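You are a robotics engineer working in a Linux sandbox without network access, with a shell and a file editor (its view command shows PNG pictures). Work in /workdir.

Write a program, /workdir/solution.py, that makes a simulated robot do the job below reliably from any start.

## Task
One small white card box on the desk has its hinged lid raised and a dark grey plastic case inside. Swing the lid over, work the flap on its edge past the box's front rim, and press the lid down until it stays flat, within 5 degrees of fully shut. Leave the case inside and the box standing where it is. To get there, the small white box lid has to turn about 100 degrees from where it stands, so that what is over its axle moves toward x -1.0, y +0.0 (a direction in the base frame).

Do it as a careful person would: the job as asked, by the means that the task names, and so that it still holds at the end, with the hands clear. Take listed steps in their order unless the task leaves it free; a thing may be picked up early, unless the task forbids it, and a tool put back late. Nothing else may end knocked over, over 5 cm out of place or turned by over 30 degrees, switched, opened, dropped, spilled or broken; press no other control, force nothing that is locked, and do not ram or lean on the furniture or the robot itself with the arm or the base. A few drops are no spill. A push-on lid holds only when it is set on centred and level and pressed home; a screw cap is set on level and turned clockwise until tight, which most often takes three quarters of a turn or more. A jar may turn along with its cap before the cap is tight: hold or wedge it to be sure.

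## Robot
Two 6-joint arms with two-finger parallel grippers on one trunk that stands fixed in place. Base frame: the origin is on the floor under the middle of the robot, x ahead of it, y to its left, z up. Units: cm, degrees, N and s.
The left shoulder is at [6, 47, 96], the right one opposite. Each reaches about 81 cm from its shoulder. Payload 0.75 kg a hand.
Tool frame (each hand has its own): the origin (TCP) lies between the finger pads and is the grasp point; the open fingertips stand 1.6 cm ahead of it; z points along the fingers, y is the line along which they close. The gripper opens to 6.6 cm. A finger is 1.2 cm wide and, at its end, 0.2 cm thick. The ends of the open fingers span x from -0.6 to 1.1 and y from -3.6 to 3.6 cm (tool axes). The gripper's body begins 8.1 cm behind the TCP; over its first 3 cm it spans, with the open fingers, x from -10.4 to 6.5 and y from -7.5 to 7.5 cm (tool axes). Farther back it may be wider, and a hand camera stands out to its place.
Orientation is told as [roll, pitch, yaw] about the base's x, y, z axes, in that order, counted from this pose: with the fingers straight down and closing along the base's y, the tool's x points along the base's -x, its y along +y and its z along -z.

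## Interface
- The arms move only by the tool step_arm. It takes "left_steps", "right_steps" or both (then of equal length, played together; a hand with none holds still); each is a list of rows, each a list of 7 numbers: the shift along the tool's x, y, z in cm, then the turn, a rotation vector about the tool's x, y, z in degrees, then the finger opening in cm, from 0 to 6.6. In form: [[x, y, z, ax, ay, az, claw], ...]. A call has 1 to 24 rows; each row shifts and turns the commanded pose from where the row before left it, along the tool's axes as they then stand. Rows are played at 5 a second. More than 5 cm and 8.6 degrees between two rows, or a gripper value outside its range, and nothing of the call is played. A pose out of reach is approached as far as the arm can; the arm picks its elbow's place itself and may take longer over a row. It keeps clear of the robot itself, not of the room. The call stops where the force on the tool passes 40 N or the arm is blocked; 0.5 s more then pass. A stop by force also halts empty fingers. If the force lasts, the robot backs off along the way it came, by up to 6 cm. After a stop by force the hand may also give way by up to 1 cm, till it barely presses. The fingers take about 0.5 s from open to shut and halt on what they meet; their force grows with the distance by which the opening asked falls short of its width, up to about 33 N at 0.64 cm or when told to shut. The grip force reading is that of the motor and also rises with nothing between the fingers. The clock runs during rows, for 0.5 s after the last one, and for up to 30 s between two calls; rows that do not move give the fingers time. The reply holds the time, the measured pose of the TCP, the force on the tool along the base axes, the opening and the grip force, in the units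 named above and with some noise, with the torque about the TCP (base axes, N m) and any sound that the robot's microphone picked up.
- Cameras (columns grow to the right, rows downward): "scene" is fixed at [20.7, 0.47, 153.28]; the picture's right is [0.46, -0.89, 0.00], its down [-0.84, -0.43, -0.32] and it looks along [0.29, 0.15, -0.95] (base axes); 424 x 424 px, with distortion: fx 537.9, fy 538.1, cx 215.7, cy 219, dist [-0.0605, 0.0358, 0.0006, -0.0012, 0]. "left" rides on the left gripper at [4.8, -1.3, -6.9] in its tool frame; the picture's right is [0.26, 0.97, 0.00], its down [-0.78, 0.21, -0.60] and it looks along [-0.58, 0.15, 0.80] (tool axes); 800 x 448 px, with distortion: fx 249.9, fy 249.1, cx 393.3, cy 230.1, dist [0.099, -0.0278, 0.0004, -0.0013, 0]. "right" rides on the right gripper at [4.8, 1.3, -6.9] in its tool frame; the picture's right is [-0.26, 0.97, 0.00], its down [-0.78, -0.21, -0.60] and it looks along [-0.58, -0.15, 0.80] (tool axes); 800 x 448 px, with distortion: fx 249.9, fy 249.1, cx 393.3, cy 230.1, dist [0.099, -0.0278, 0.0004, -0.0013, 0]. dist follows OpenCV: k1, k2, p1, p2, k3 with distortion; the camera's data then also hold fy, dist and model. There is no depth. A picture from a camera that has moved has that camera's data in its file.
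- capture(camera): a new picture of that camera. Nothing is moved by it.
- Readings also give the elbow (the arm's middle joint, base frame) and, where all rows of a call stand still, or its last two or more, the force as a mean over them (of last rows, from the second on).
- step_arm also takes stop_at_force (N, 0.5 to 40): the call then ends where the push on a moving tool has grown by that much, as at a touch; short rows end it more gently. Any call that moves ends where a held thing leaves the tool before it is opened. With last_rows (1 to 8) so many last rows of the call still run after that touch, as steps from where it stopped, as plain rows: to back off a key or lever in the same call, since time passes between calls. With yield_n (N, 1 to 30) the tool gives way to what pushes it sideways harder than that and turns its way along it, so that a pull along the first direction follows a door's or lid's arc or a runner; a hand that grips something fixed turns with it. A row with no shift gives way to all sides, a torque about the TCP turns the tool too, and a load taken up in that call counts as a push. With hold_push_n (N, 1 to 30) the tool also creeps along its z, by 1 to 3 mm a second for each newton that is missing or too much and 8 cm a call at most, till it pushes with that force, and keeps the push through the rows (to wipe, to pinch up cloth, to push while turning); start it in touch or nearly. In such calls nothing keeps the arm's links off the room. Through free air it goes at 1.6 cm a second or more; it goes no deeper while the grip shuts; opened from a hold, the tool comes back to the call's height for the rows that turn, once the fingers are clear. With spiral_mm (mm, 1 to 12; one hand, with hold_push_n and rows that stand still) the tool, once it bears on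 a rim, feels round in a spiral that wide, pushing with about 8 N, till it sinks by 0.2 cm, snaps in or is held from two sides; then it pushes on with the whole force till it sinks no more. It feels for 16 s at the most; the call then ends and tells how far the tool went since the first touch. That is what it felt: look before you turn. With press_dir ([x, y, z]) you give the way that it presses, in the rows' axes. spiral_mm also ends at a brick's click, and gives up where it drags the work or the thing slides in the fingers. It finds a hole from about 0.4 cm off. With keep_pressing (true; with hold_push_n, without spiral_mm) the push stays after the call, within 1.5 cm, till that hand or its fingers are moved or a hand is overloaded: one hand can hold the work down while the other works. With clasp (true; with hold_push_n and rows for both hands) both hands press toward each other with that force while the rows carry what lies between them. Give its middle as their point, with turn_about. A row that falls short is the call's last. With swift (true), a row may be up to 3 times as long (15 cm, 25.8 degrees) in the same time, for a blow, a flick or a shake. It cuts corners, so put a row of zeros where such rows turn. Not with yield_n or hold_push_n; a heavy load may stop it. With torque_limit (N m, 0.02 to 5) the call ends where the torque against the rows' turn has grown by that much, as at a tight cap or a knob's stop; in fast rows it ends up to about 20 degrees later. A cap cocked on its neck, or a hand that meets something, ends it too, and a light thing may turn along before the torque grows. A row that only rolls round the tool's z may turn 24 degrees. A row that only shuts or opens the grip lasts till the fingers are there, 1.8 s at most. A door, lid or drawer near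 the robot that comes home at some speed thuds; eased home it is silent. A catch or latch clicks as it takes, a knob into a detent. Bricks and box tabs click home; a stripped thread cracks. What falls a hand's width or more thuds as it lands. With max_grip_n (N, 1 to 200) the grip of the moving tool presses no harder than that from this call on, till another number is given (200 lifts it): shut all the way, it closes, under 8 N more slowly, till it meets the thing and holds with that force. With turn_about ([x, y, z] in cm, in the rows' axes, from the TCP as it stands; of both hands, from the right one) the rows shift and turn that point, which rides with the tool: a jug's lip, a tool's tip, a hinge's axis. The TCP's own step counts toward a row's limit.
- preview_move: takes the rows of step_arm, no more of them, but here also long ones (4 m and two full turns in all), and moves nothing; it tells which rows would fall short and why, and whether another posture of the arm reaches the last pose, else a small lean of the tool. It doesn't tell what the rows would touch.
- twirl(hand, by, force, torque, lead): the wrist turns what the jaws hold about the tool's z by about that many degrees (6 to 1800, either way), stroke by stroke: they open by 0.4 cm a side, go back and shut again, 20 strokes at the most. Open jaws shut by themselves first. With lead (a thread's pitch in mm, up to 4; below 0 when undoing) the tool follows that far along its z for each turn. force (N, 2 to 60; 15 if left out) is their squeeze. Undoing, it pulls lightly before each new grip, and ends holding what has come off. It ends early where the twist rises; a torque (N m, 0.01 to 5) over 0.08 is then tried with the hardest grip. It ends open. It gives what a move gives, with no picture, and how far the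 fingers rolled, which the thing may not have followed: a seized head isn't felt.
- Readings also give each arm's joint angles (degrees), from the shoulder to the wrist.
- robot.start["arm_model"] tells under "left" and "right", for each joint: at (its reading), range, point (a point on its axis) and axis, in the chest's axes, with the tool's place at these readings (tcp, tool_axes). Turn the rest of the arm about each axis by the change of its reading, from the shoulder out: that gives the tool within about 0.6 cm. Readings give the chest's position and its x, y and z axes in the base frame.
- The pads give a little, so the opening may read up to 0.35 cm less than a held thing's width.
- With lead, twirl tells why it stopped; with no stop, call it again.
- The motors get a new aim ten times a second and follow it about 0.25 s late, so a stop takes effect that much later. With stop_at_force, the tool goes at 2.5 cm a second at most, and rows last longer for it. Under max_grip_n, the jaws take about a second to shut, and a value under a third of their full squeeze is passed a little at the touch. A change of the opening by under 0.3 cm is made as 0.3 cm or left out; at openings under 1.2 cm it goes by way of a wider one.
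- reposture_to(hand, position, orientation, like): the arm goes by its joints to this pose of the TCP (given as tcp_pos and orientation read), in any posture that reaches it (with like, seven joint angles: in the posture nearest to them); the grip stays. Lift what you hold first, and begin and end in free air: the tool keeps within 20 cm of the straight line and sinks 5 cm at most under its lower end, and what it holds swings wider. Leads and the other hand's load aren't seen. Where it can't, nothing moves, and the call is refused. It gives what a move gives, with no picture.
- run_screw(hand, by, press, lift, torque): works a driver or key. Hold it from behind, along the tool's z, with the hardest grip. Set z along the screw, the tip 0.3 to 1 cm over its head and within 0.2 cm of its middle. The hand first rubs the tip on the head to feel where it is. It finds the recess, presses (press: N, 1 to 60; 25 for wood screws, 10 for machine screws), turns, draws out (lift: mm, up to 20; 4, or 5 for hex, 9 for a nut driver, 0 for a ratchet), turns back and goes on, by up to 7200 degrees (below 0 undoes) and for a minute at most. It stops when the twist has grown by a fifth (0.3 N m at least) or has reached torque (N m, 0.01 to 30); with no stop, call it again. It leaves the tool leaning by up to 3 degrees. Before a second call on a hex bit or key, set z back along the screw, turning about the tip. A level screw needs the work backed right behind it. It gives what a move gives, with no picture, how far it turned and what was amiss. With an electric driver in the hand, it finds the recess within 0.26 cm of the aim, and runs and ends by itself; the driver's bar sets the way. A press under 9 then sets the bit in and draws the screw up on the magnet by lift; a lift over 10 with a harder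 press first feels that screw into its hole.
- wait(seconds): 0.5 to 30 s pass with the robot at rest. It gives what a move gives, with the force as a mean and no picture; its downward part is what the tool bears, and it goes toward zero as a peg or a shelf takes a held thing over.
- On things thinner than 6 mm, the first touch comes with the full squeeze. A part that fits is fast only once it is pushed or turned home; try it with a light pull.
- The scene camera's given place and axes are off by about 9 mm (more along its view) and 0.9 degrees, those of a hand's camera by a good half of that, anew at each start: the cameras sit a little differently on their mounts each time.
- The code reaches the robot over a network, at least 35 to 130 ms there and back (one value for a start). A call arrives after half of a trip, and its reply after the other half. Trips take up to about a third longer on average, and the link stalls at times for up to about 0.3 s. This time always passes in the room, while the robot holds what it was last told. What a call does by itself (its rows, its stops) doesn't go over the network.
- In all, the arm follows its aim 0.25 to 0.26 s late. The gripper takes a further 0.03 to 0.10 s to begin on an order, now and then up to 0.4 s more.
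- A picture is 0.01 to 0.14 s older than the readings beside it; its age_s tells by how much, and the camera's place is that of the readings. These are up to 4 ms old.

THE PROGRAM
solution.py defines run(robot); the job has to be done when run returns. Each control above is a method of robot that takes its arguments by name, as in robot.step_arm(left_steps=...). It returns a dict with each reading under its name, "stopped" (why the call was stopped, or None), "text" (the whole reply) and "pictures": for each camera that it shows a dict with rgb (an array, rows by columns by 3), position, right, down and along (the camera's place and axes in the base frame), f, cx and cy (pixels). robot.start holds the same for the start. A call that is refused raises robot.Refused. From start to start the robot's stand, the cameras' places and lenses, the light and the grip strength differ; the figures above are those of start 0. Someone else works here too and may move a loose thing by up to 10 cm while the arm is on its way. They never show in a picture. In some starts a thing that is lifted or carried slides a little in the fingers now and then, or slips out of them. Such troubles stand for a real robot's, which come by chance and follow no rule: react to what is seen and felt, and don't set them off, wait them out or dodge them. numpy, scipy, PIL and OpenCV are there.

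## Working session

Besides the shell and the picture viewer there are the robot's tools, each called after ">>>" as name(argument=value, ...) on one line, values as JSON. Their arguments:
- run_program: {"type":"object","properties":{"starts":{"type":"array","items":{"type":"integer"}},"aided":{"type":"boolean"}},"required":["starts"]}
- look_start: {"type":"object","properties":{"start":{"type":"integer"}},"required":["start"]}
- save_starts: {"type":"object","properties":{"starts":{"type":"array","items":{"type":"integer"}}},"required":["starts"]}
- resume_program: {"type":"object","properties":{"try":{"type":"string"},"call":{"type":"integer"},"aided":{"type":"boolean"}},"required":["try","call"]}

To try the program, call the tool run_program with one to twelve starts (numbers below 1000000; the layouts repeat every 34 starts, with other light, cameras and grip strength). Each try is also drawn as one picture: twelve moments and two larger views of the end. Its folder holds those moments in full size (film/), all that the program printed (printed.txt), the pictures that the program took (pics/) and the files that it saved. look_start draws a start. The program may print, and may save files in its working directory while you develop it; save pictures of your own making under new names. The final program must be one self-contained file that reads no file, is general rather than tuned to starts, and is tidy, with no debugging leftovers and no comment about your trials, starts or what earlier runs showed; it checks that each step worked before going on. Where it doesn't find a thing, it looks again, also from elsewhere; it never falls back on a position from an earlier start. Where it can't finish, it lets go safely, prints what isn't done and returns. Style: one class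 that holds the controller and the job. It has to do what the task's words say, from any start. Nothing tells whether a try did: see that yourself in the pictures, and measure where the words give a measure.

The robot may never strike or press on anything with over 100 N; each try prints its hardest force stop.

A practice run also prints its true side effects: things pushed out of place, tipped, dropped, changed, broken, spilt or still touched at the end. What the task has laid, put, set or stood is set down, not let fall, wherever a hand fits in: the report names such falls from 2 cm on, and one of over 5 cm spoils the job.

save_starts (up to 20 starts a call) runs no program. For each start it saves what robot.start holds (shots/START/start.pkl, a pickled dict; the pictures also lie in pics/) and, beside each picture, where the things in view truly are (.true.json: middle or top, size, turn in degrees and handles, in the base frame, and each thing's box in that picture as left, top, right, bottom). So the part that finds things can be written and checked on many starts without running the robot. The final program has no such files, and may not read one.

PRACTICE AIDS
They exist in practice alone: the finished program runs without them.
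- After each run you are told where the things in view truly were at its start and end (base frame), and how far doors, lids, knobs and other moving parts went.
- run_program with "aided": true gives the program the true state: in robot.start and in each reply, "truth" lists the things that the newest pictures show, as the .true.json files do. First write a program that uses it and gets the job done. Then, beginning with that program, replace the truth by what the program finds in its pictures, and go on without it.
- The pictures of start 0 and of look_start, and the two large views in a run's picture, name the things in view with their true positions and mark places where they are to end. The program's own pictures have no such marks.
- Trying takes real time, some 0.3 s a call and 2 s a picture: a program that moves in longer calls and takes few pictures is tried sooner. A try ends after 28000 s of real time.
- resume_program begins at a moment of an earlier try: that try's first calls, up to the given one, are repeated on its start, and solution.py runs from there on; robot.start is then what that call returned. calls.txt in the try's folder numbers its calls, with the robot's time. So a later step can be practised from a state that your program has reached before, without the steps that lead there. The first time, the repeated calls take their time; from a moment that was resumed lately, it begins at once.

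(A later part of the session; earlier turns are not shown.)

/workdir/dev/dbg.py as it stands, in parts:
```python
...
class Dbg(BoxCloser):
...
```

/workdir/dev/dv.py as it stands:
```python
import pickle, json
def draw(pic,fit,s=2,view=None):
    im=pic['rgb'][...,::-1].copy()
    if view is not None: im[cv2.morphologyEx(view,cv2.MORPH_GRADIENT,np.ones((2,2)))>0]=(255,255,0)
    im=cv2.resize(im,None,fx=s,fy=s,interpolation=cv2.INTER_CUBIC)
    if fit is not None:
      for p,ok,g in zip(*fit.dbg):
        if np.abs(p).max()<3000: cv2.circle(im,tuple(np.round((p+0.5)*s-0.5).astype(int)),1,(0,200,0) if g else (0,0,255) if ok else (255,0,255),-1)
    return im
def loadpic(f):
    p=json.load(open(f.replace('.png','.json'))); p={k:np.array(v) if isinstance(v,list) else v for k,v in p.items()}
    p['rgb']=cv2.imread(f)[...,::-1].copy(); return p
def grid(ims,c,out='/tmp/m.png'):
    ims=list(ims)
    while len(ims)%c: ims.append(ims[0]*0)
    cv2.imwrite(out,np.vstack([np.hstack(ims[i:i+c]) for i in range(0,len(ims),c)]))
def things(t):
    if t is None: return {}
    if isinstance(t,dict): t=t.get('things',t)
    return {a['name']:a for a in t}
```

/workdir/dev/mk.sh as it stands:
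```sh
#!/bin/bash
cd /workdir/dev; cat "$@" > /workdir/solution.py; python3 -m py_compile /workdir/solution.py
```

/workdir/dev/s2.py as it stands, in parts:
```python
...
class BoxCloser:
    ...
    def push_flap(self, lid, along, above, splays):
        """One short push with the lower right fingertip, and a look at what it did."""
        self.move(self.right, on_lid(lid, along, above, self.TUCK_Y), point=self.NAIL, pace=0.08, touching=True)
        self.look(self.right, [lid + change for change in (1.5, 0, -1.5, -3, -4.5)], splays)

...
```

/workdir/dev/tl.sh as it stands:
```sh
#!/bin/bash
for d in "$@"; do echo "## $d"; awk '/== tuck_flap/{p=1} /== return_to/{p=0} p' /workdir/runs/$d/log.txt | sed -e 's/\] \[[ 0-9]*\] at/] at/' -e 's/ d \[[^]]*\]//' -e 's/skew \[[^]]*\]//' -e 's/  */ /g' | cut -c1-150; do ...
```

>>> run_program(starts=[2049,2052,2006,77,1001,1002], aided=true)

```text
start 2049: the program ran to its end; ended at 121 s after 88 calls; force stops 0; side effects: none; picture: runs/041_start2049/film.png
truly, at the start (base frame, cm): small white box lid middle [54.0, 6.1, 76.4], turned to 99.6 degrees (shut 0.0, open 150.0); small white box tuck flap middle [54.1, 6.1, 79.5], turned to -36.6 degrees (shut -40.0, open 20.0); board case middle [50.5, 6.0, 72.0], turned -90.0 degrees; small white box middle [50.4, 6.0, 71.9], turned -90.0 degrees; brown camera box middle [55.5, 5.1, 73.0], turned -91.0 degrees; brown camera box lid middle [57.0, 5.1, 73.0], turned to -0.0 degrees (shut 0.0, open 150.0); right speaker grille middle [81.1, 28.3, 84.9], turned -91.0 degrees; right ear cup middle [66.7, 3.1, 75.6], turned to 0.0 degrees (shut 0.0, open 25.0); computer mouse middle [45.8, 35.5, 59.0], turned -77.0 degrees; wooden writing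 slope middle [55.7, 62.4, 74.1], turned -89.0 degrees; headphones middle [69.6, -3.9, 74.4], turned -90.0 degrees; desk crank middle [40.7, 9.6, 60.2], turned to -0.0 degrees (shut 0.0, open 14400.0); mouse mat middle [48.9, 35.4, 56.9], turned -90.0 degrees
truly, at the end (base frame, cm): small white box lid middle [50.7, 6.0, 73.3], turned to -0.0 degrees (shut 0.0, open 150.0); small white box middle [50.7, 6.0, 71.9], turned -85.0 degrees; brown camera box middle [55.6, 5.1, 73.0], turned -88.0 degrees; brown camera box lid middle [57.1, 5.1, 73.0], turned to -0.0 degrees (shut 0.0, open 150.0); computer mouse middle [45.8, 35.5, 59.0], turned -77.0 degrees; desk crank middle [40.7, 9.6, 60.2], turned to -0.0 degrees (shut 0.0, open 14400.0)
truly, parts that move: small white box lid turns from 0 (shut) to 150 (open) degrees: 99.6 at the start, -0 to 99.6 on the way, -0 at the end; small white box tuck flap turns from -40 (shut) to 20 (open) degrees: -36.6 at the start, -36.9 to 20 on the way, -0.2 at the end; brown camera box lid turns from 0 (shut) to 150 (open) degrees: -0 at the start, -0 to -0 on the way, -0 at the end; right ear cup turns from 0 (shut) to 25 (open) degrees: 0 at the start, 0 to 0 on the way, 0 at the end; desk crank turns from 0 (shut) to 14400 (open) degrees: -0 at the start, -0 to -0 on the way, -0 at the end; left ear cup turns from 0 (shut) to -25 (open) degrees: -0 at the start, -0 to -0 on the way, -0 at the end; right key slides from 0 (shut) to 4 (open) mm: -0 at the start, -0 to -0 on the way, -0 at the end; Up key slides from 0 (shut) to 4 (open) mm: -0 at the start, -0 to -0 on the way, -0 at the end
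right stance 1; surve  100.0/37 (99.6/-36.6); swing  17.9/36 (17.6/-36.9); tuck_  7.3/-18 (7.2/13.5); [ ([72, 110, 0], [74, 110, 1]) ([71, 78, 2], [73, 78, 42]) ] surve  5.3/-3 (4.6/3.5); surve  -0.1/-3 (-0.0/-0.2); The box is shut: its flap is inside and its lid 0.0 degrees from flat.

start 2052: the program ran to its end; ended at 120 s after 84 calls; force stops 0; side effects: none; picture: runs/041_start2052/film.png
truly, at the start (base frame, cm): small white box lid middle [54.0, 6.1, 76.4], turned to 99.6 degrees (shut 0.0, open 150.0); small white box tuck flap middle [54.1, 6.1, 79.5], turned to -36.6 degrees (shut -40.0, open 20.0); board case middle [50.5, 6.0, 72.0], turned -90.0 degrees; small white box middle [50.4, 6.0, 71.9], turned -90.0 degrees; brown camera box middle [55.5, 5.1, 73.0], turned -91.0 degrees; brown camera box lid middle [57.0, 5.1, 73.0], turned to -0.0 degrees (shut 0.0, open 150.0); right ear cup middle [66.7, 3.1, 75.6], turned to 0.0 degrees (shut 0.0, open 25.0); headphones middle [69.6, -3.9, 74.4], turned -90.0 degrees; left ear cup middle [72.5, 3.1, 75.6], turned to -0.0 degrees (shut 0.0, open -25.0); desk crank middle [40.7, 9.6, 60.2], turned to -0.0 degrees (shut 0.0, open 14400.0); right speaker grille middle [81.1, 28.3, 84.9], turned -91.0 degrees; computer mouse middle [45.8, 35.5, 59.0], turned -77.0 degrees; headphone pouch middle [74.5, 0.8, 71.2], turned -90.0 degrees; mouse mat middle [48.9, 35.4, 56.9], turned -90.0 degrees
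truly, at the end (base frame, cm): small white box lid middle [51.1, 5.9, 73.3], turned to -0.0 degrees (shut 0.0, open 150.0); small white box middle [51.1, 5.9, 71.9], turned -82.0 degrees; brown camera box middle [55.9, 5.1, 73.0], turned -82.0 degrees; brown camera box lid middle [57.4, 5.3, 73.0], turned to -0.0 degrees (shut 0.0, open 150.0); computer mouse middle [45.8, 35.5, 59.0], turned -77.0 degrees; desk crank middle [40.7, 9.6, 60.2], turned to -0.0 degrees (shut 0.0, open 14400.0); right key middle [39.6, 47.0, 59.3], slid to -0.0 (shut 0.0, open 0.4)
truly, parts that move: small white box lid turns from 0 (shut) to 150 (open) degrees: 99.6 at the start, -0 to 99.6 on the way, -0 at the end; small white box tuck flap turns from -40 (shut) to 20 (open) degrees: -36.6 at the start, -36.9 to 20 on the way, -0.2 at the end; brown camera box lid turns from 0 (shut) to 150 (open) degrees: -0 at the start, -0 to -0 on the way, -0 at the end; right ear cup turns from 0 (shut) to 25 (open) degrees: 0 at the start, 0 to 0 on the way, 0 at the end; left ear cup turns from 0 (shut) to -25 (open) degrees: -0 at the start, -0 to -0 on the way, -0 at the end; desk crank turns from 0 (shut) to 14400 (open) degrees: -0 at the start, -0 to -0 on the way, -0 at the end; right key slides from 0 (shut) to 4 (open) mm: -0 at the start, -0 to -0 on the way, -0 at the end; Up key slides from 0 (shut) to 4 (open) mm: -0 at the start, -0 to -0 on the way, -0 at the end
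right stance 1; surve  99.9/37 (99.6/-36.6); swing  20.4/38 (20.1/-36.9); tuck_  9.0/-17 (8.9/5.0); [ ([75, 124, 0], [77, 124, 1]) ([73, 91, 1], [75, 91, 42]) ] surve  6.7/-3 (5.9/4.1); surve  0.1/-3 (-0.0/-0.2); The box is shut: its flap is inside and its lid 0.1 degrees from flat.

start 2006: the program ran to its end; ended at 118 s after 83 calls; force stops 0; side effects: none; picture: runs/041_start2006/film.png
truly, at the start (base frame, cm): small white box lid middle [54.0, 6.1, 76.4], turned to 99.6 degrees (shut 0.0, open 150.0); small white box tuck flap middle [54.1, 6.1, 79.5], turned to -36.6 degrees (shut -40.0, open 20.0); board case middle [50.5, 6.0, 72.0], turned -90.0 degrees; small white box middle [50.4, 6.0, 71.9], turned -90.0 degrees; brown camera box middle [55.5, 5.1, 73.0], turned -91.0 degrees; desk crank middle [40.7, 9.6, 60.2], turned to -0.0 degrees (shut 0.0, open 14400.0); right ear cup middle [66.7, 3.1, 75.6], turned to 0.0 degrees (shut 0.0, open 25.0); computer mouse middle [45.8, 35.5, 59.0], turned -77.0 degrees; mouse mat middle [48.9, 35.4, 56.9], turned -90.0 degrees; headphones middle [69.6, -3.9, 74.4], turned -90.0 degrees; left ear cup middle [72.5, 3.1, 75.6], turned to -0.0 degrees (shut 0.0, open -25.0); right key middle [39.6, 47.0, 59.3], slid to -0.0 (shut 0.0, open 0.4)
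truly, at the end (base frame, cm): small white box lid middle [50.5, 6.2, 73.3], turned to -0.0 degrees (shut 0.0, open 150.0); small white box middle [50.5, 6.2, 71.9], turned -88.0 degrees; brown camera box middle [55.5, 5.1, 73.0], turned -91.0 degrees; brown camera box lid middle [57.0, 5.1, 73.0], turned to -0.0 degrees (shut 0.0, open 150.0); computer mouse middle [45.8, 35.5, 59.0], turned -77.0 degrees; desk crank middle [40.7, 9.6, 60.2], turned to -0.0 degrees (shut 0.0, open 14400.0); right key middle [39.6, 47.0, 59.3], slid to -0.0 (shut 0.0, open 0.4)
truly, parts that move: small white box lid turns from 0 (shut) to 150 (open) degrees: 99.6 at the start, -0 to 99.6 on the way, -0 at the end; small white box tuck flap turns from -40 (shut) to 20 (open) degrees: -36.6 at the start, -36.9 to 20 on the way, -0.2 at the end; desk crank turns from 0 (shut) to 14400 (open) degrees: -0 at the start, -0 to -0 on the way, -0 at the end; right ear cup turns from 0 (shut) to 25 (open) degrees: 0 at the start, 0 to 0 on the way, 0 at the end; left ear cup turns from 0 (shut) to -25 (open) degrees: -0 at the start, -0 to -0 on the way, -0 at the end; right key slides from 0 (shut) to 4 (open) mm: -0 at the start, -0 to -0 on the way, -0 at the end; brown camera box lid turns from 0 (shut) to 150 (open) degrees: -0 at the start, -0 to -0 on the way, -0 at the end; Up key slides from 0 (shut) to 4 (open) mm: -0 at the start, -0 to -0 on the way, -0 at the end
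surve  100.2/37 (99.6/-36.6); swing  18.9/36 (18.7/-36.9); tuck_  15.4/-20 (15.0/20.0); [ ([73, 129, 0], [75, 129, 1]) ([73, 96, 1], [75, 96, 42]) ] surve  6.3/-3 (5.7/4.0); surve  0.2/-3 (-0.0/-0.2); The box is shut: its flap is inside and its lid 0.2 degrees from flat.

start 77: the program ran to its end; ended at 114 s after 82 calls; force stops 0; side effects: none; picture: runs/041_start77/film.png
truly, at the start (base frame, cm): small white box lid middle [54.0, 6.1, 76.4], turned to 99.6 degrees (shut 0.0, open 150.0); small white box tuck flap middle [54.1, 6.1, 79.5], turned to -36.6 degrees (shut -40.0, open 20.0); board case middle [50.5, 6.0, 72.0], turned -90.0 degrees; small white box middle [50.4, 6.0, 71.9], turned -90.0 degrees; brown camera box middle [55.5, 5.1, 73.0], turned -91.0 degrees; brown camera box lid middle [57.0, 5.1, 73.0], turned to -0.0 degrees (shut 0.0, open 150.0); headphones middle [69.6, -3.9, 74.4], turned -90.0 degrees; right ear cup middle [66.7, 3.1, 75.6], turned to 0.0 degrees (shut 0.0, open 25.0); left ear cup middle [72.5, 3.1, 75.6], turned to -0.0 degrees (shut 0.0, open -25.0); desk crank middle [40.7, 9.6, 60.2], turned to -0.0 degrees (shut 0.0, open 14400.0)
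truly, at the end (base frame, cm): small white box lid middle [50.6, 6.0, 73.3], turned to -0.0 degrees (shut 0.0, open 150.0); small white box middle [50.6, 6.0, 71.9], turned -87.0 degrees; brown camera box middle [55.6, 5.1, 73.0], turned -89.0 degrees; brown camera box lid middle [57.1, 5.1, 73.0], turned to -0.0 degrees (shut 0.0, open 150.0); computer mouse middle [45.8, 35.5, 59.0], turned -77.0 degrees; desk crank middle [40.7, 9.6, 60.2], turned to -0.0 degrees (shut 0.0, open 14400.0)
truly, parts that move: small white box lid turns from 0 (shut) to 150 (open) degrees: 99.6 at the start, -0 to 99.6 on the way, -0 at the end; small white box tuck flap turns from -40 (shut) to 20 (open) degrees: -36.6 at the start, -36.9 to 20 on the way, -0.2 at the end; brown camera box lid turns from 0 (shut) to 150 (open) degrees: -0 at the start, -0 to -0 on the way, -0 at the end; right ear cup turns from 0 (shut) to 25 (open) degrees: 0 at the start, 0 to 0 on the way, 0 at the end; left ear cup turns from 0 (shut) to -25 (open) degrees: -0 at the start, -0 to -0 on the way, -0 at the end; desk crank turns from 0 (shut) to 14400 (open) degrees: -0 at the start, -0 to -0 on the way, -0 at the end; right key slides from 0 (shut) to 4 (open) mm: -0 at the start, -0 to -0 on the way, -0 at the end; left key slides from 0 (shut) to 4 (open) mm: -0 at the start, -0 to -0 on the way, -0 at the end
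right stance 1; surve  100.1/37 (99.6/-36.6); swing  20.4/36 (20.3/-36.9); tuck_  7.0/-18 (11.0/12.0); [ ([73, 126, 0], [75, 126, 1]) ([72, 93, 1], [74, 93, 42]) ] surve  5.7/-3 (5.3/3.8); surve  0.5/-3 (-0.0/-0.2); The box is shut: its flap is inside and its lid 0.5 degrees from flat.

start 1001: the program ran to its end; ended at 123 s after 90 calls; force stops 0; side effects: none; picture: runs/041_start1001/film.png
truly, at the start (base frame, cm): small white box lid middle [49.0, -3.9, 76.4], turned to 99.6 degrees (shut 0.0, open 150.0); small white box tuck flap middle [49.1, -3.9, 79.5], turned to -36.6 degrees (shut -40.0, open 20.0); brown camera box middle [50.5, -4.9, 73.0], turned -91.0 degrees; board case middle [45.5, -4.0, 72.0], turned -90.0 degrees; small white box middle [45.4, -4.0, 71.9], turned -90.0 degrees; brown camera box lid middle [52.0, -4.9, 73.0], turned to -0.0 degrees (shut 0.0, open 150.0); right ear cup middle [61.7, -6.9, 75.6], turned to 0.0 degrees (shut 0.0, open 25.0); headphones middle [64.6, -13.9, 74.4], turned -90.0 degrees; left ear cup middle [67.5, -6.9, 75.6], turned to -0.0 degrees (shut 0.0, open -25.0); headphone pouch middle [69.5, -9.2, 71.2], turned -90.0 degrees; desk crank middle [35.7, -0.4, 60.2], turned to -0.0 degrees (shut 0.0, open 14400.0)
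truly, at the end (base frame, cm): small white box lid middle [45.7, -4.2, 73.3], turned to -0.0 degrees (shut 0.0, open 150.0); brown camera box middle [50.6, -4.9, 73.0], turned -90.0 degrees; small white box middle [45.7, -4.2, 71.9], turned -86.0 degrees; wooden writing slope middle [50.7, 52.4, 74.1], turned -89.0 degrees; brown camera box lid middle [52.1, -4.9, 73.0], turned to -0.0 degrees (shut 0.0, open 150.0); headphones middle [64.6, -13.9, 74.4], turned -90.0 degrees; right ear cup middle [61.7, -6.9, 75.6], turned to 0.0 degrees (shut 0.0, open 25.0); computer mouse middle [40.8, 25.5, 59.0], turned -77.0 degrees; right key middle [34.6, 37.0, 59.3], slid to -0.0 (shut 0.0, open 0.4); down key middle [34.6, 38.9, 59.3], slid to -0.0 (shut 0.0, open 0.4); left key middle [34.6, 40.8, 59.3], slid to -0.0 (shut 0.0, open 0.4); right ctrl key middle [34.6, 43.4, 59.3], slid to -0.0 (shut 0.0, open 0.4); right speaker grille middle [76.1, 18.3, 84.9], turned -91.0 degrees; mouse mat middle [43.9, 25.4, 56.9], turned -90.0 degrees; menu key middle [34.7, 45.8, 59.3], slid to -0.0 (shut 0.0, open 0.4); left ear cup middle [67.5, -6.9, 75.6], turned to -0.0 degrees (shut 0.0, open -25.0)
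truly, parts that move: small white box lid turns from 0 (shut) to 150 (open) degrees: 99.6 at the start, -0 to 99.6 on the way, -0 at the end; small white box tuck flap turns from -40 (shut) to 20 (open) degrees: -36.6 at the start, -36.9 to 20 on the way, -0.2 at the end; brown camera box lid turns from 0 (shut) to 150 (open) degrees: -0 at the start, -0 to -0 on the way, -0 at the end; right ear cup turns from 0 (shut) to 25 (open) degrees: 0 at the start, 0 to 0 on the way, 0 at the end; left ear cup turns from 0 (shut) to -25 (open) degrees: -0 at the start, -0 to -0 on the way, -0 at the end; desk crank turns from 0 (shut) to 14400 (open) degrees: -0 at the start, -0 to -0 on the way, -0 at the end; right key slides from 0 (shut) to 4 (open) mm: -0 at the start, -0 to -0 on the way, -0 at the end; down key slides from 0 (shut) to 4 (open) mm: -0 at the start, -0 to -0 on the way, -0 at the end
left stance 1; surve  99.9/37 (99.6/-36.6); swing  20.3/37 (20.1/-36.9); tuck_  11.4/-20 (13.7/17.0); [ ([72, 132, 0], [74, 132, 1]) ([72, 99, 2], [73, 99, 42]) ] surve  5.5/-3 (4.9/3.6); surve  -1.5/-3 (-0.0/-0.2); The box is shut: its flap is inside and its lid 0.0 degrees from flat.

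start 1002: the program ran to its end; ended at 108 s after 80 calls; force stops 0; side effects: none; picture: runs/041_start1002/film.png
truly, at the start (base frame, cm): small white box lid middle [49.0, 1.1, 76.4], turned to 99.6 degrees (shut 0.0, open 150.0); small white box tuck flap middle [49.1, 1.1, 79.5], turned to -36.6 degrees (shut -40.0, open 20.0); board case middle [45.5, 1.0, 72.0], turned -90.0 degrees; brown camera box middle [50.5, 0.1, 73.0], turned -91.0 degrees; small white box middle [45.4, 1.0, 71.9], turned -90.0 degrees; brown camera box lid middle [52.0, 0.1, 73.0], turned to -0.0 degrees (shut 0.0, open 150.0); right ear cup middle [61.7, -1.9, 75.6], turned to 0.0 degrees (shut 0.0, open 25.0); headphones middle [64.6, -8.9, 74.4], turned -90.0 degrees; left ear cup middle [67.5, -1.9, 75.6], turned to -0.0 degrees (shut 0.0, open -25.0); headphone pouch middle [69.5, -4.2, 71.2], turned -90.0 degrees; desk crank middle [35.7, 4.6, 60.2], turned to -0.0 degrees (shut 0.0, open 14400.0); right speaker grille middle [76.1, 23.3, 84.9], turned -91.0 degrees
truly, at the end (base frame, cm): small white box lid middle [45.6, 1.2, 73.3], turned to -0.0 degrees (shut 0.0, open 150.0); small white box middle [45.6, 1.2, 71.9], turned -89.0 degrees; brown camera box middle [50.5, 0.1, 73.0], turned -91.0 degrees; brown camera box lid middle [52.0, 0.1, 73.0], turned to -0.0 degrees (shut 0.0, open 150.0); computer mouse middle [40.8, 30.5, 59.0], turned -77.0 degrees; wooden writing slope middle [50.7, 57.4, 74.1], turned -89.0 degrees; headphones middle [64.6, -8.9, 74.4], turned -90.0 degrees; right speaker grille middle [76.1, 23.3, 84.9], turned -91.0 degrees; mouse mat middle [43.9, 30.4, 56.9], turned -90.0 degrees; right ear cup middle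 [61.7, -1.9, 75.6], turned to 0.0 degrees (shut 0.0, open 25.0)
truly, parts that move: small white box lid turns from 0 (shut) to 150 (open) degrees: 99.6 at the start, -0 to 99.6 on the way, -0 at the end; small white box tuck flap turns from -40 (shut) to 20 (open) degrees: -36.6 at the start, -36.9 to 20 on the way, -0.2 at the end; brown camera box lid turns from 0 (shut) to 150 (open) degrees: -0 at the start, -0 to -0 on the way, -0 at the end; right ear cup turns from 0 (shut) to 25 (open) degrees: 0 at the start, 0 to 0 on the way, 0 at the end; left ear cup turns from 0 (shut) to -25 (open) degrees: -0 at the start, -0 to -0 on the way, -0 at the end; desk crank turns from 0 (shut) to 14400 (open) degrees: -0 at the start, -0 to -0 on the way, -0 at the end; right key slides from 0 (shut) to 4 (open) mm: -0 at the start, -0 to -0 on the way, -0 at the end; down key slides from 0 (shut) to 4 (open) mm: -0 at the start, -0 to -0 on the way, -0 at the end
surve  100.0/37 (99.6/-36.6); swing  17.0/37 (16.6/-36.9); tuck_  12.7/-20 (12.2/20.0); [ ([75, 132, 0], [77, 132, 2]) ([75, 99, 2], [77, 99, 43]) ] surve  7.4/-3 (6.4/4.3); surve  -1.7/-3 (-0.0/-0.2); The box is shut: its flap is inside and its lid 0.0 degrees from flat.
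```

```bash
cd /workdir; for d in runs/041*; do echo "## $d" $(grep stance $d/log.txt | tr '\n' ' '); awk '/== press_lid/{p=1} /== return_to/{p=0} p' $d/log.txt | grep -v '==' | sed -e 's/skew.*fits/f/' -e 's/  */ /g' | cut -c1-170; done
```

```text
## runs/041_start1001 stance right 0 stance right 0 stance left 0 stance left 1
t=81.5 l -> [-1.7 2.2 4.4] err [ 0.08 -0.04 0.04] 
 #70 l ok lid 5.2 sp -3 [ 39 107 0] [ 68 111 1] at [-1.85 2.01 4.57] d [-0.23 -0.15 0.13] f 1 [152] TRUE [45.7, -4.1, 71.9] -87.0 lid 4.9 splay -3.6
t=85.8 l -> [-1.7 2.2 3.5] err [ 0.1 0.03 -0.03] 
 #71 l ok lid 5.2 sp -4 [61 80 0] [74 89 1] at [-1.7 2.27 3.49] d [-0.1 0.04 0.03] f 1 [167] TRUE [45.7, -4.1, 71.9] -87.0 lid 4.9 splay -3.6
t=88.1 l -> [-1.7 2.2 3.1] err [ 0.19 -0.04 -0.04] 
 #72 l ok lid 2.8 sp -3 [51 78 0] [66 79 0] at [-1.54 2.19 3.02] d [-0.03 0.03 -0.04] f 1 [156] TRUE [45.8, -4.1, 71.9] -87.0 lid 2.7 splay -2.2
t=89.6 l -> [-1.7 2.2 2.85] err [ 0.18 0.03 -0.01] 
 #73 l ok lid 2.2 sp -3 [45 70 0] [61 74 0] at [-1.54 2.19 2.85] d [-0.02 -0.04 0.01] f 9 [155] TRUE [45.8, -4.1, 71.9] -87.0 lid 0.6 splay -0.4
t=92.5 l -> [-1.7 2.2 2.7] err [ 0.27 -0.03 0.18] 
 #82 l ok lid 2.2 sp -3 [42 68 0] [61 74 0] at [-1.45 2.15 2.88] d [-0.01 -0.01 0. ] f 9 [171] TRUE [45.8, -4.1, 71.9] -87.0 lid 0.6 splay -0.4
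t=95.6 l -> [-1.7 2.2 2.55] err [ 0.26 -0.04 0.24] 
 #91 l ok lid 1.2 sp -3 [35 63 0] [51 64 0] at [-1.43 2.18 2.78] d [ 0.01 0.01 -0.01] f 9 [172] TRUE [45.8, -4.1, 71.9] -87.0 lid -0.0 splay 0.2
t=98.9 l -> [-1.7 2.2 2.4] err [ 0.36 -0.08 0.37] 
 #100 l ok lid 1.1 sp -3 [37 58 0] [51 60 0] at [-1.42 2.16 2.77] d [-0.08 0.04 0. ] f 9 [162] TRUE [45.8, -4.2, 71.9] -87.0 lid -0.0 splay 0.2
t=103.1 l -> [-1.7 2.2 5. ] err [-0.01 0.06 -0.06] 
## runs/041_start1002 stance right 0 stance right 0 stance left 0 stance left 0
t=76.5 l -> [-1.7 2.2 4.4] err [ 0.07 -0.1 0.04] 
 #67 l ok lid 6.6 sp -6 [ 39 100 2] [ 41 101 2] at [-1.76 2.11 4.47] d [-0.13 0.01 0.03] f 1 [177] TRUE [45.6, 1.2, 71.9] -89.0 lid 6.4 splay -4.3
t=80.4 l -> [-1.7 2.2 3.5] err [-0.04 -0.13 0.09] 
 #68 l ok lid 6.5 sp -5 [71 88 2] [75 88 2] at [-1.73 2.08 3.58] d [ 0.01 0.01 -0.01] f 1 [182] TRUE [45.6, 1.2, 71.9] -89.0 lid 6.4 splay -4.3
t=82.5 l -> [-1.7 2.2 3.1] err [-0.07 -0.11 -0.06] 
 #69 l ok lid 2.8 sp -3 [57 79 0] [64 80 0] at [-1.79 2.12 3.05] d [-0.02 0.03 0.01] f 1 [196] TRUE [45.6, 1.2, 71.9] -89.0 lid 2.7 splay -2.2
t=84.2 l -> [-1.7 2.2 2.85] err [-0.04 -0.14 0.05] 
 #70 l ok lid 1.3 sp -3 [44 68 0] [51 68 0] at [-1.73 2.07 2.9 ] d [ 0. 0.01 -0. ] f 1 [177] TRUE [45.6, 1.1, 71.9] -89.0 lid 0.9 splay -0.7
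t=85.6 l -> [-1.7 2.2 2.7] err [-0.03 -0.14 0.11] 
 #71 l ok lid 0.7 sp -3 [43 62 0] [51 62 0] at [-1.75 2.09 2.83] d [-0.02 0.03 0.02] f 1 [193] TRUE [45.6, 1.1, 71.9] -89.0 lid -0.0 splay 0.2
t=87.7 l -> [-1.7 2.2 5. ] err [-0.01 0.22 -0.32] 
## runs/041_start2006 stance right 0 stance right 0 stance left 0 stance left 0
t=84.0 l -> [-1.7 2.2 4.4] err [ 0.02 -0.1 0.06] 
 #70 l ok lid 5.7 sp -3 [58 95 0] [60 96 1] at [-1.79 2.21 4.42] d [-0.1 0.11 -0.04] f 1 [170] TRUE [50.5, 6.2, 71.9] -88.0 lid 5.7 splay -4.0
t=87.8 l -> [-1.7 2.2 3.5] err [ 0.11 -0.15 0.15] 
 #71 l ok lid 5.7 sp -4 [70 86 0] [74 87 1] at [-1.55 2.04 3.67] d [ 0.04 -0. 0.01] f 1 [184] TRUE [50.5, 6.2, 71.9] -88.0 lid 5.7 splay -4.0
t=90.1 l -> [-1.7 2.2 3.1] err [ 0.19 -0.24 0.25] 
 #72 l ok lid 5.8 sp -4 [68 82 1] [73 83 1] at [-1.54 1.96 3.36] d [-0.04 0. 0.01] f 1 [188] TRUE [50.5, 6.2, 71.9] -88.0 lid 5.7 splay -4.0
t=92.0 l -> [-1.7 2.2 2.85] err [ 0.07 -0.2 0.05] 
 #73 l ok lid 1.4 sp -3 [45 66 0] [51 66 0] at [-1.63 2.01 2.9 ] d [-0.01 0.01 -0. ] f 1 [199] TRUE [50.5, 6.2, 71.9] -88.0 lid 1.0 splay -0.8
t=93.5 l -> [-1.7 2.2 2.7] err [ 0.15 -0.24 0.23] 
 #74 l ok lid 1.4 sp -3 [44 67 0] [51 67 0] at [-1.56 1.96 2.92] d [-0.02 -0.01 -0.01] f 1 [198] TRUE [50.5, 6.2, 71.9] -88.0 lid 1.0 splay -0.8
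t=95.0 l -> [-1.7 2.2 2.55] err [ 0.14 -0.25 0.25] ['heard: thud'] 
 #75 l ok lid 0.8 sp -3 [45 59 0] [51 59 0] at [-1.58 1.97 2.82] d [-0.02 0.02 0.02] f 1 [185] TRUE [50.5, 6.2, 71.9] -88.0 lid -0.0 splay 0.2
t=97.3 l -> [-1.7 2.2 5. ] err [-0.02 -0.08 -0.15] 
## runs/041_start2049 stance right 0 stance right 1 stance left 0 stance left 0
t=85.6 l -> [-1.7 2.2 4.4] err [ 0.03 0.1 -0.06] 
 #70 l ok lid 4.9 sp -4 [24 91 0] [32 91 1] at [-2.39 2.35 4.3 ] d [-0.72 0.05 -0.04] f 1 [173] TRUE [50.8, 5.9, 71.9] -85.0 lid 4.6 splay -3.5
t=90.4 l -> [-1.7 2.2 3.5] err [0.12 0.08 0.03] 
 #71 l ok lid 5.0 sp -4 [38 81 0] [39 81 1] at [-1.6 2.27 3.53] d [-0.02 -0.01 0. ] f 1 [170] TRUE [50.8, 5.9, 71.9] -85.0 lid 4.6 splay -3.5
t=92.6 l -> [-1.7 2.2 3.1] err [0.11 0.17 0.11] 
 #72 l ok lid 4.8 sp -4 [61 73 1] [65 76 1] at [-1.62 2.38 3.18] d [-0.03 0.01 -0.03] f 1 [175] TRUE [50.8, 5.9, 71.9] -85.0 lid 4.5 splay -3.4
t=94.4 l -> [-1.7 2.2 2.85] err [0.23 0.08 0.19] 
 #73 l ok lid 3.4 sp -3 [55 72 0] [60 73 0] at [-1.46 2.27 3.05] d [ 0.01 -0.01 0.02] f 1 [165] TRUE [50.9, 5.9, 71.9] -85.0 lid 3.0 splay -2.4
t=95.9 l -> [-1.7 2.2 2.7] err [0.22 0.11 0.18] 
 #74 l ok lid 1.3 sp -3 [46 58 0] [51 58 0] at [-1.47 2.31 2.88] d [0.01 0. 0. ] f 1 [149] TRUE [50.9, 5.9, 71.9] -85.0 lid 0.9 splay -0.7
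t=97.3 l -> [-1.7 2.2 2.55] err [0.26 0.09 0.24] 
 #75 l ok lid 0.8 sp -3 [43 54 0] [51 54 0] at [-1.47 2.33 2.81] d [-0.03 0.03 0.02] f 1 [160] TRUE [50.9, 5.9, 71.9] -85.0 lid -0.0 splay 0.2
t=99.5 l -> [-1.7 2.2 5. ] err [-0.05 0.25 -0.39] 
## runs/041_start2052 stance right 0 stance right 1 stance left 0 stance left 0
t=86.0 l -> [-1.7 2.2 4.4] err [-0.08 0.26 -0.07] 
 #70 l ok lid 6.0 sp -5 [67 88 1] [73 88 1] at [-2.53 2.76 4.17] d [-0.75 0.3 -0.16] f 1 [187] TRUE [51.2, 5.7, 71.9] -81.0 lid 5.9 splay -4.1
t=90.5 l -> [-1.7 2.2 3.5] err [-0.12 -0.19 -0.23] 
 #71 l ok lid 5.4 sp -4 [65 81 1] [74 81 1] at [-1.87 1.94 3.27] d [-0.05 -0.07 0.01] f 1 [168] TRUE [51.2, 5.7, 71.9] -81.0 lid 5.2 splay -3.8
t=93.1 l -> [-1.7 2.2 3.1] err [ 0.03 -0.19 0.12] 
 #72 l ok lid 3.8 sp -5 [60 78 1] [68 81 1] at [-1.69 1.98 3.22] d [-0.02 -0.03 0. ] f 1 [175] TRUE [51.2, 5.7, 71.9] -81.0 lid 3.7 splay -2.9
t=94.9 l -> [-1.7 2.2 2.85] err [-0.14 -0.06 -0.03] ['heard: thud'] 
 #73 l ok lid 1.1 sp -3 [41 57 0] [51 57 0] at [-1.78 2.14 2.84] d [ 0.05 -0. 0.02] f 9 [176] TRUE [51.2, 5.7, 71.9] -81.0 lid 0.1 splay 0.1
t=98.8 l -> [-1.7 2.2 5. ] err [-0.1 0.15 -0.46] 
## runs/041_start77 stance right 0 stance right 1 stance left 0 stance left 0
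t=82.4 l -> [-1.7 2.2 4.4] err [-0.04 0.11 0.06] 
 #71 l ok lid 5.3 sp -4 [71 99 1] [ 72 100 1] at [-2.12 2.32 4.42] d [-0.37 0.01 -0.04] f 1 [211] TRUE [50.7, 6.0, 71.9] -87.0 lid 5.3 splay -3.8
t=86.4 l -> [-1.7 2.2 3.5] err [ 0.01 -0.2 -0.13] 
 #72 l ok lid 5.3 sp -3 [68 88 1] [73 89 1] at [-1.72 2.02 3.41] d [-0.03 0.02 0.04] f 1 [192] TRUE [50.7, 6.0, 71.9] -87.0 lid 5.3 splay -3.8
t=88.9 l -> [-1.7 2.2 3.1] err [-0.08 -0.17 -0.07] 
 #73 l ok lid 2.6 sp -3 [60 80 0] [63 81 0] at [-1.75 2.03 3.02] d [ 0.02 -0.01 -0.01] f 1 [200] TRUE [50.7, 6.0, 71.9] -87.0 lid 2.5 splay -2.1
t=90.9 l -> [-1.7 2.2 2.85] err [-0.03 -0.23 -0.06] ['heard: thud'] 
 #74 l ok lid 0.7 sp -3 [47 64 0] [51 64 0] at [-1.76 2. 2.83] d [-0.03 0.03 0.04] f 1 [188] TRUE [50.7, 6.0, 71.9] -87.0 lid -0.0 splay 0.2
t=93.1 l -> [-1.7 2.2 5. ] err [-0.17 0.06 -0.45] 
```

```bash
cd /workdir; for d in 041_start2052 041_start2049; do awk '/== back_box/{p=1} /== tuck_flap/{p=0} p' runs/$d/log.txt | sed -e 's/skew.*fits/f/' -e 's/  */ /g' | cut -c1-170 | tail -9; dev/tl.sh $d; done
```

```text
t=42.7 l -> [4.4 3.6 1.9] err [0.02 0.06 0.03] 
 #39 r ok lid 18.9 sp 38 [132 82 41] [133 88 44] at [-8.55 -4.21 5.19] d [ 0.02 -0. 0.01] f 1 [178] TRUE [50.4, 6.1, 71.9] -90.0 lid 18.8 splay 36.9
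corner [55.828 8.12 71.523]
t=44.5 l -> [4. 3.6 1.9] err [-0.05 0.1 -0.39] 
 #40 r ok lid 18.9 sp 38 [132 81 42] [133 89 44] at [-8.57 -4.21 5.18] d [-0.01 0.01 0.01] f 1 [179] TRUE [50.4, 6.1, 71.9] -89.0 lid 18.8 splay 36.9
corner [55.825 8.138 71.531]
t=45.7 l -> [3.83 3.6 1.9 ] err [ 0. 0.09 -0.37] 
 #41 r ok lid 18.9 sp 38 [133 85 40] [134 89 44] at [-8.55 -4.12 5.16] d [ 0.03 0.1 -0. ] f 1 [181] TRUE [50.3, 6.0, 71.9] -89.0 lid 18.8 splay 36.9
corner [55.731 8.132 71.535]
## 041_start2052
== tuck_flap
t=48.1 r -> [-5.5 0.5 5.5] err [-0.01 -0.13 0.07] ('L', array([3.79, 3.64, 1.58]))
 #42 r ok lid 18.9 sp 37 [81 53 38] at [-5.28 0.45 5.81] fits 1 [176] TRUE [50.3, 6.0, 71.9] -89.0 lid 18.8 splay 36.9
t=50.1 r -> [-4.2 2.6 4.69] err [ 0.19 0.05 -0.18] ('L', array([3.79, 3.61, 1.61]))
 #43 r ok lid 19.0 sp 36 [65 43 30] at [-3.87 2.65 4.56] s 1.13 o 0.85 fits 1 [168] TRUE [50.3, 6.0, 71.9] -89.0 lid 18.8 splay 36.9
t=51.3 r -> [-3.35 3.15 4.4 ] err [0.06 0.35 0.23] ('L', array([3.78, 3.6 , 1.64]))
 #44 r ok lid 19.4 sp 35 [61 45 24] at [-3.23 3.48 4.68] s 0.55 o 0.58 fits 1 [176] TRUE [50.3, 6.0, 71.9] -89.0 lid 18.8 splay 36.9
t=53.6 r -> [-2.74 3.3 4.19] err [0.03 0.31 0.3 ] ('L', array([3.8 , 3.59, 1.71]))
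 #45 r ok lid 19.2 sp 26 [62 45 23] at [-2.74 3.58 4.48] s 0.24 o 0.17 fits 1 [159] TRUE [50.3, 6.0, 71.9] -89.0 lid 18.7 splay 28.8
t=55.8 r -> [-2.45 3.3 3.94] err [-0.22 0.37 0.39] ('L', array([3.81, 3.58, 1.76]))
 #46 r ok lid 19.0 sp 15 [62 46 23] at [-2.67 3.65 4.37] s 0.24 o 0.10 fits 1 [151] TRUE [50.3, 6.0, 71.9] -90.0 lid 18.2 splay 16.6
t=57.1 r -> [-2.35 3.3 3.91] err [-0.29 0.4 0.33] ('L', array([3.82, 3.6 , 1.8 ]))
 #47 r ok lid 17.8 sp 8 [60 47 23] at [-2.68 3.67 4.21] s 0.24 o 0.09 fits 1 [151] TRUE [50.3, 6.1, 71.9] -90.0 lid 17.0 splay 9.0
t=58.5 r -> [-2.26 3.3 3.88] err [-0.32 0.49 0.28] ('L', array([3.86, 3.62, 1.83]))
 #48 r ok lid 17.5 sp -4 [62 44 23] at [-2.65 3.68 4.14] s 0.25 o 0.09 fits 1 [167] TRUE [50.3, 6.1, 72.0] -91.0 lid 17.0 splay -3.7
t=60.0 r -> [-2.16 3.3 3.85] err [-0.21 0.46 0.29] ('L', array([3.9 , 3.66, 1.87]))
 #49 r ok lid 23.1 sp -2 [60 36 1] at [-2.42 3.79 4.13] s 0.76 o -0.18 fits 1 [151] TRUE [50.5, 6.1, 71.9] -90.0 lid 22.8 splay -20.0
t=61.3 r -> [-2.07 3.3 3.81] err [-0.31 0.59 0.33] ('L', array([3.9 , 3.66, 1.9 ]))
 #50 r ok lid 24.0 sp -20 [61 36 24] at [-2.39 3.96 4.14] s 0.86 o 0.06 fits 1 [153] TRUE [50.5, 6.1, 71.9] -90.0 lid 23.6 splay -20.0
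t=64.6 r -> [-2.45 3.3 3.48] err [-0.33 0.14 -0.44] ('L', array([3.92, 3.6 , 1.95]))
 #51 r ok lid 9.0 sp -17 [50 48 2] at [-2.96 4.21 3.05] s 0.41 o 0.33 fits 1 [159] TRUE [51.2, 5.7, 71.9] -81.0 lid 8.9 splay -5.0
t=68.5 r -> [-2.64 3.3 2.81] err [ 0.05 0.08 -0. ] ('L', array([3.94, 3.58, 2.06]))
t=71.5 r -> [-3.9 2.9 3.6] err [ 0.03 -0.12 -0.33] ('L', array([3.91, 3.5 , 2.14]))
t=73.1 l -> [4.3 8. 5. ] err [ 0.03 0.28 -0.3 ] ('L', array([4.33, 8.28, 4.7 ]))
t=44.8 l -> [4. 3.6 1.9] err [-0.09 0.18 -0.36] 
 #40 r ok lid 16.8 sp 37 [126 85 42] [127 91 42] at [-8.2 -4.34 5.58] d [ 0. 0.01 -0. ] f 1 [175] TRUE [50.4, 6.1, 71.9] -90.0 lid 16.6 splay 36.9
corner [52.244 12.123 72.275]
t=46.0 l -> [3.83 3.6 1.9 ] err [-0.02 0.19 -0.34] 
 #41 r ok lid 16.8 sp 38 [126 85 41] [127 91 41] at [-8.21 -4.3 5.59] d [-0.01 0.04 0.02] f 1 [166] TRUE [50.4, 6.0, 71.9] -89.0 lid 16.6 splay 36.9
corner [52.212 12.145 72.275]
t=47.2 l -> [3.66 3.6 1.9 ] err [ 0.03 0.22 -0.33] 
 #42 r ok lid 16.7 sp 38 [124 85 40] [125 92 41] at [-8.2 -4.2 5.56] d [ 0.02 0.12 -0.01] f 1 [176] TRUE [50.3, 6.0, 71.9] -89.0 lid 16.6 splay 36.9
corner [52.089 12.154 72.276]
## 041_start2049
== tuck_flap
t=49.6 r -> [-5.5 0.5 5.5] err [-0.05 -0. -0.04] ('L', array([3.61, 3.81, 1.6 ]))
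 #43 r ok lid 16.6 sp 36 [76 51 36] at [-5.44 0.56 5.33] fits 1 [159] TRUE [50.3, 6.0, 71.9] -88.0 lid 16.6 splay 36.9
t=51.6 r -> [-4.28 2.6 4.39] err [ 0.01 -0.04 0. ] ('L', array([3.59, 3.78, 1.65]))
 #44 r ok lid 16.6 sp 36 [62 43 30] at [-4.23 2.58 4.36] fits 1 [149] TRUE [50.3, 6.0, 71.9] -88.0 lid 16.6 splay 36.9
t=53.1 r -> [-3.42 3.15 4.13] err [-0.06 0.01 -0. ] ('L', array([3.54, 3.76, 1.67]))
 #45 r ok lid 16.8 sp 36 [59 41 24] at [-3.49 3.17 4.14] s 0.87 o 0.45 fits 1 [175] TRUE [50.3, 6.0, 71.9] -88.0 lid 16.6 splay 36.9
t=55.6 r -> [-2.8 3.3 3.95] err [-0.05 0.05 -0.1 ] ('L', array([3.57, 3.74, 1.73]))
 #46 r ok lid 17.0 sp 10 [55 39 22] at [-2.86 3.34 3.84] s 0.57 o 0.10 fits 1 [168] TRUE [50.3, 6.1, 71.9] -89.0 lid 16.2 splay 9.2
t=57.6 r -> [-2.45 3.3 3.94] err [-0.31 0.22 -0.07] ('L', array([3.62, 3.76, 1.78]))
 #47 r ok lid 14.5 sp 9 [55 45 22] at [-2.79 3.35 3.85] s 0.27 o 0.11 fits 1 [167] TRUE [50.3, 6.1, 72.0] -90.0 lid 13.7 splay 10.1
t=59.2 r -> [-2.35 3.3 3.91] err [-0.31 0.2 -0.12] ('L', array([3.72, 3.84, 1.84]))
 #48 r ok lid 14.4 sp 6 [56 45 22] at [-2.78 3.36 3.83] s 0.27 o 0.10 fits 1 [161] TRUE [50.3, 6.3, 72.0] -91.0 lid 13.5 splay 7.5
t=61.0 r -> [-2.26 3.3 3.88] err [-0.4 0.27 -0.15] ('L', array([3.81, 3.89, 1.88]))
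 #49 r ok lid 14.0 sp -5 [57 42 23] at [-2.74 3.42 3.69] s 0.34 o 0.09 fits 1 [159] TRUE [50.3, 6.4, 72.0] -92.0 lid 13.2 splay -4.4
t=62.6 r -> [-2.16 3.3 3.85] err [-0.26 0.24 -0.02] ('L', array([3.82, 3.87, 1.92]))
 #50 r ok lid 19.4 sp -20 [53 36 21] at [-2.51 3.73 3.81] s 0.73 o 0.08 fits 1 [160] TRUE [50.5, 6.3, 72.0] -90.0 lid 19.0 splay -20.0
t=65.3 r -> [-2.45 3.3 3.48] err [-0.26 -0.14 -0.79] ('L', array([3.79, 3.76, 1.99]))
 #51 r ok lid 7.3 sp -18 [48 39 0] at [-2.78 3.62 2.72] s 0.59 o 0.18 fits 1 [160] TRUE [50.8, 6.0, 71.9] -85.0 lid 7.2 splay -13.5
t=68.4 r -> [-2.64 3.3 2.81] err [-0.08 0.06 -0.06] ('L', array([3.75, 3.72, 2.08]))
t=71.4 r -> [-3.9 2.9 3.6] err [-0.2 -0.12 -0.48] ('L', array([3.76, 3.69, 2.14]))
t=72.9 l -> [4.3 8. 5. ] err [ 0.01 -0. -0.17] ('L', array([4.31, 8. , 4.83]))
```

```bash
cd /workdir/dev; sed -i 's/for change in (1.5, 0, -1.5, -3, -4.5)\], splays)/for change in (5, 3, 1.5, 0, -1.5, -3, -4.5)], splays)/' s2.py; grep -n "for change in" s2.py; cat > x7.py <<'P'

def run(robot):
    d=Dbg(robot)
    far=[t for t in things(robot.start['truth']).values() if t['name']=='small white box'][0]['centre']
    k={6:5,1:2,-4:7}[round(far[1])]
    print('FORCED',k,end='; ')
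    d.right.stances=d.right.stances[k:k+1]
    d.run()
P
./mk.sh s1.py s2.py dv.py dbg.py x7.py
```

```text
353:        self.look(self.right, [lid + change for change in (5, 3, 1.5, 0, -1.5, -3, -4.5)], splays)
360:        self.look(hand, [self.lid + change for change in (-4, -2, 0, 2)], [SPLAYED])
```

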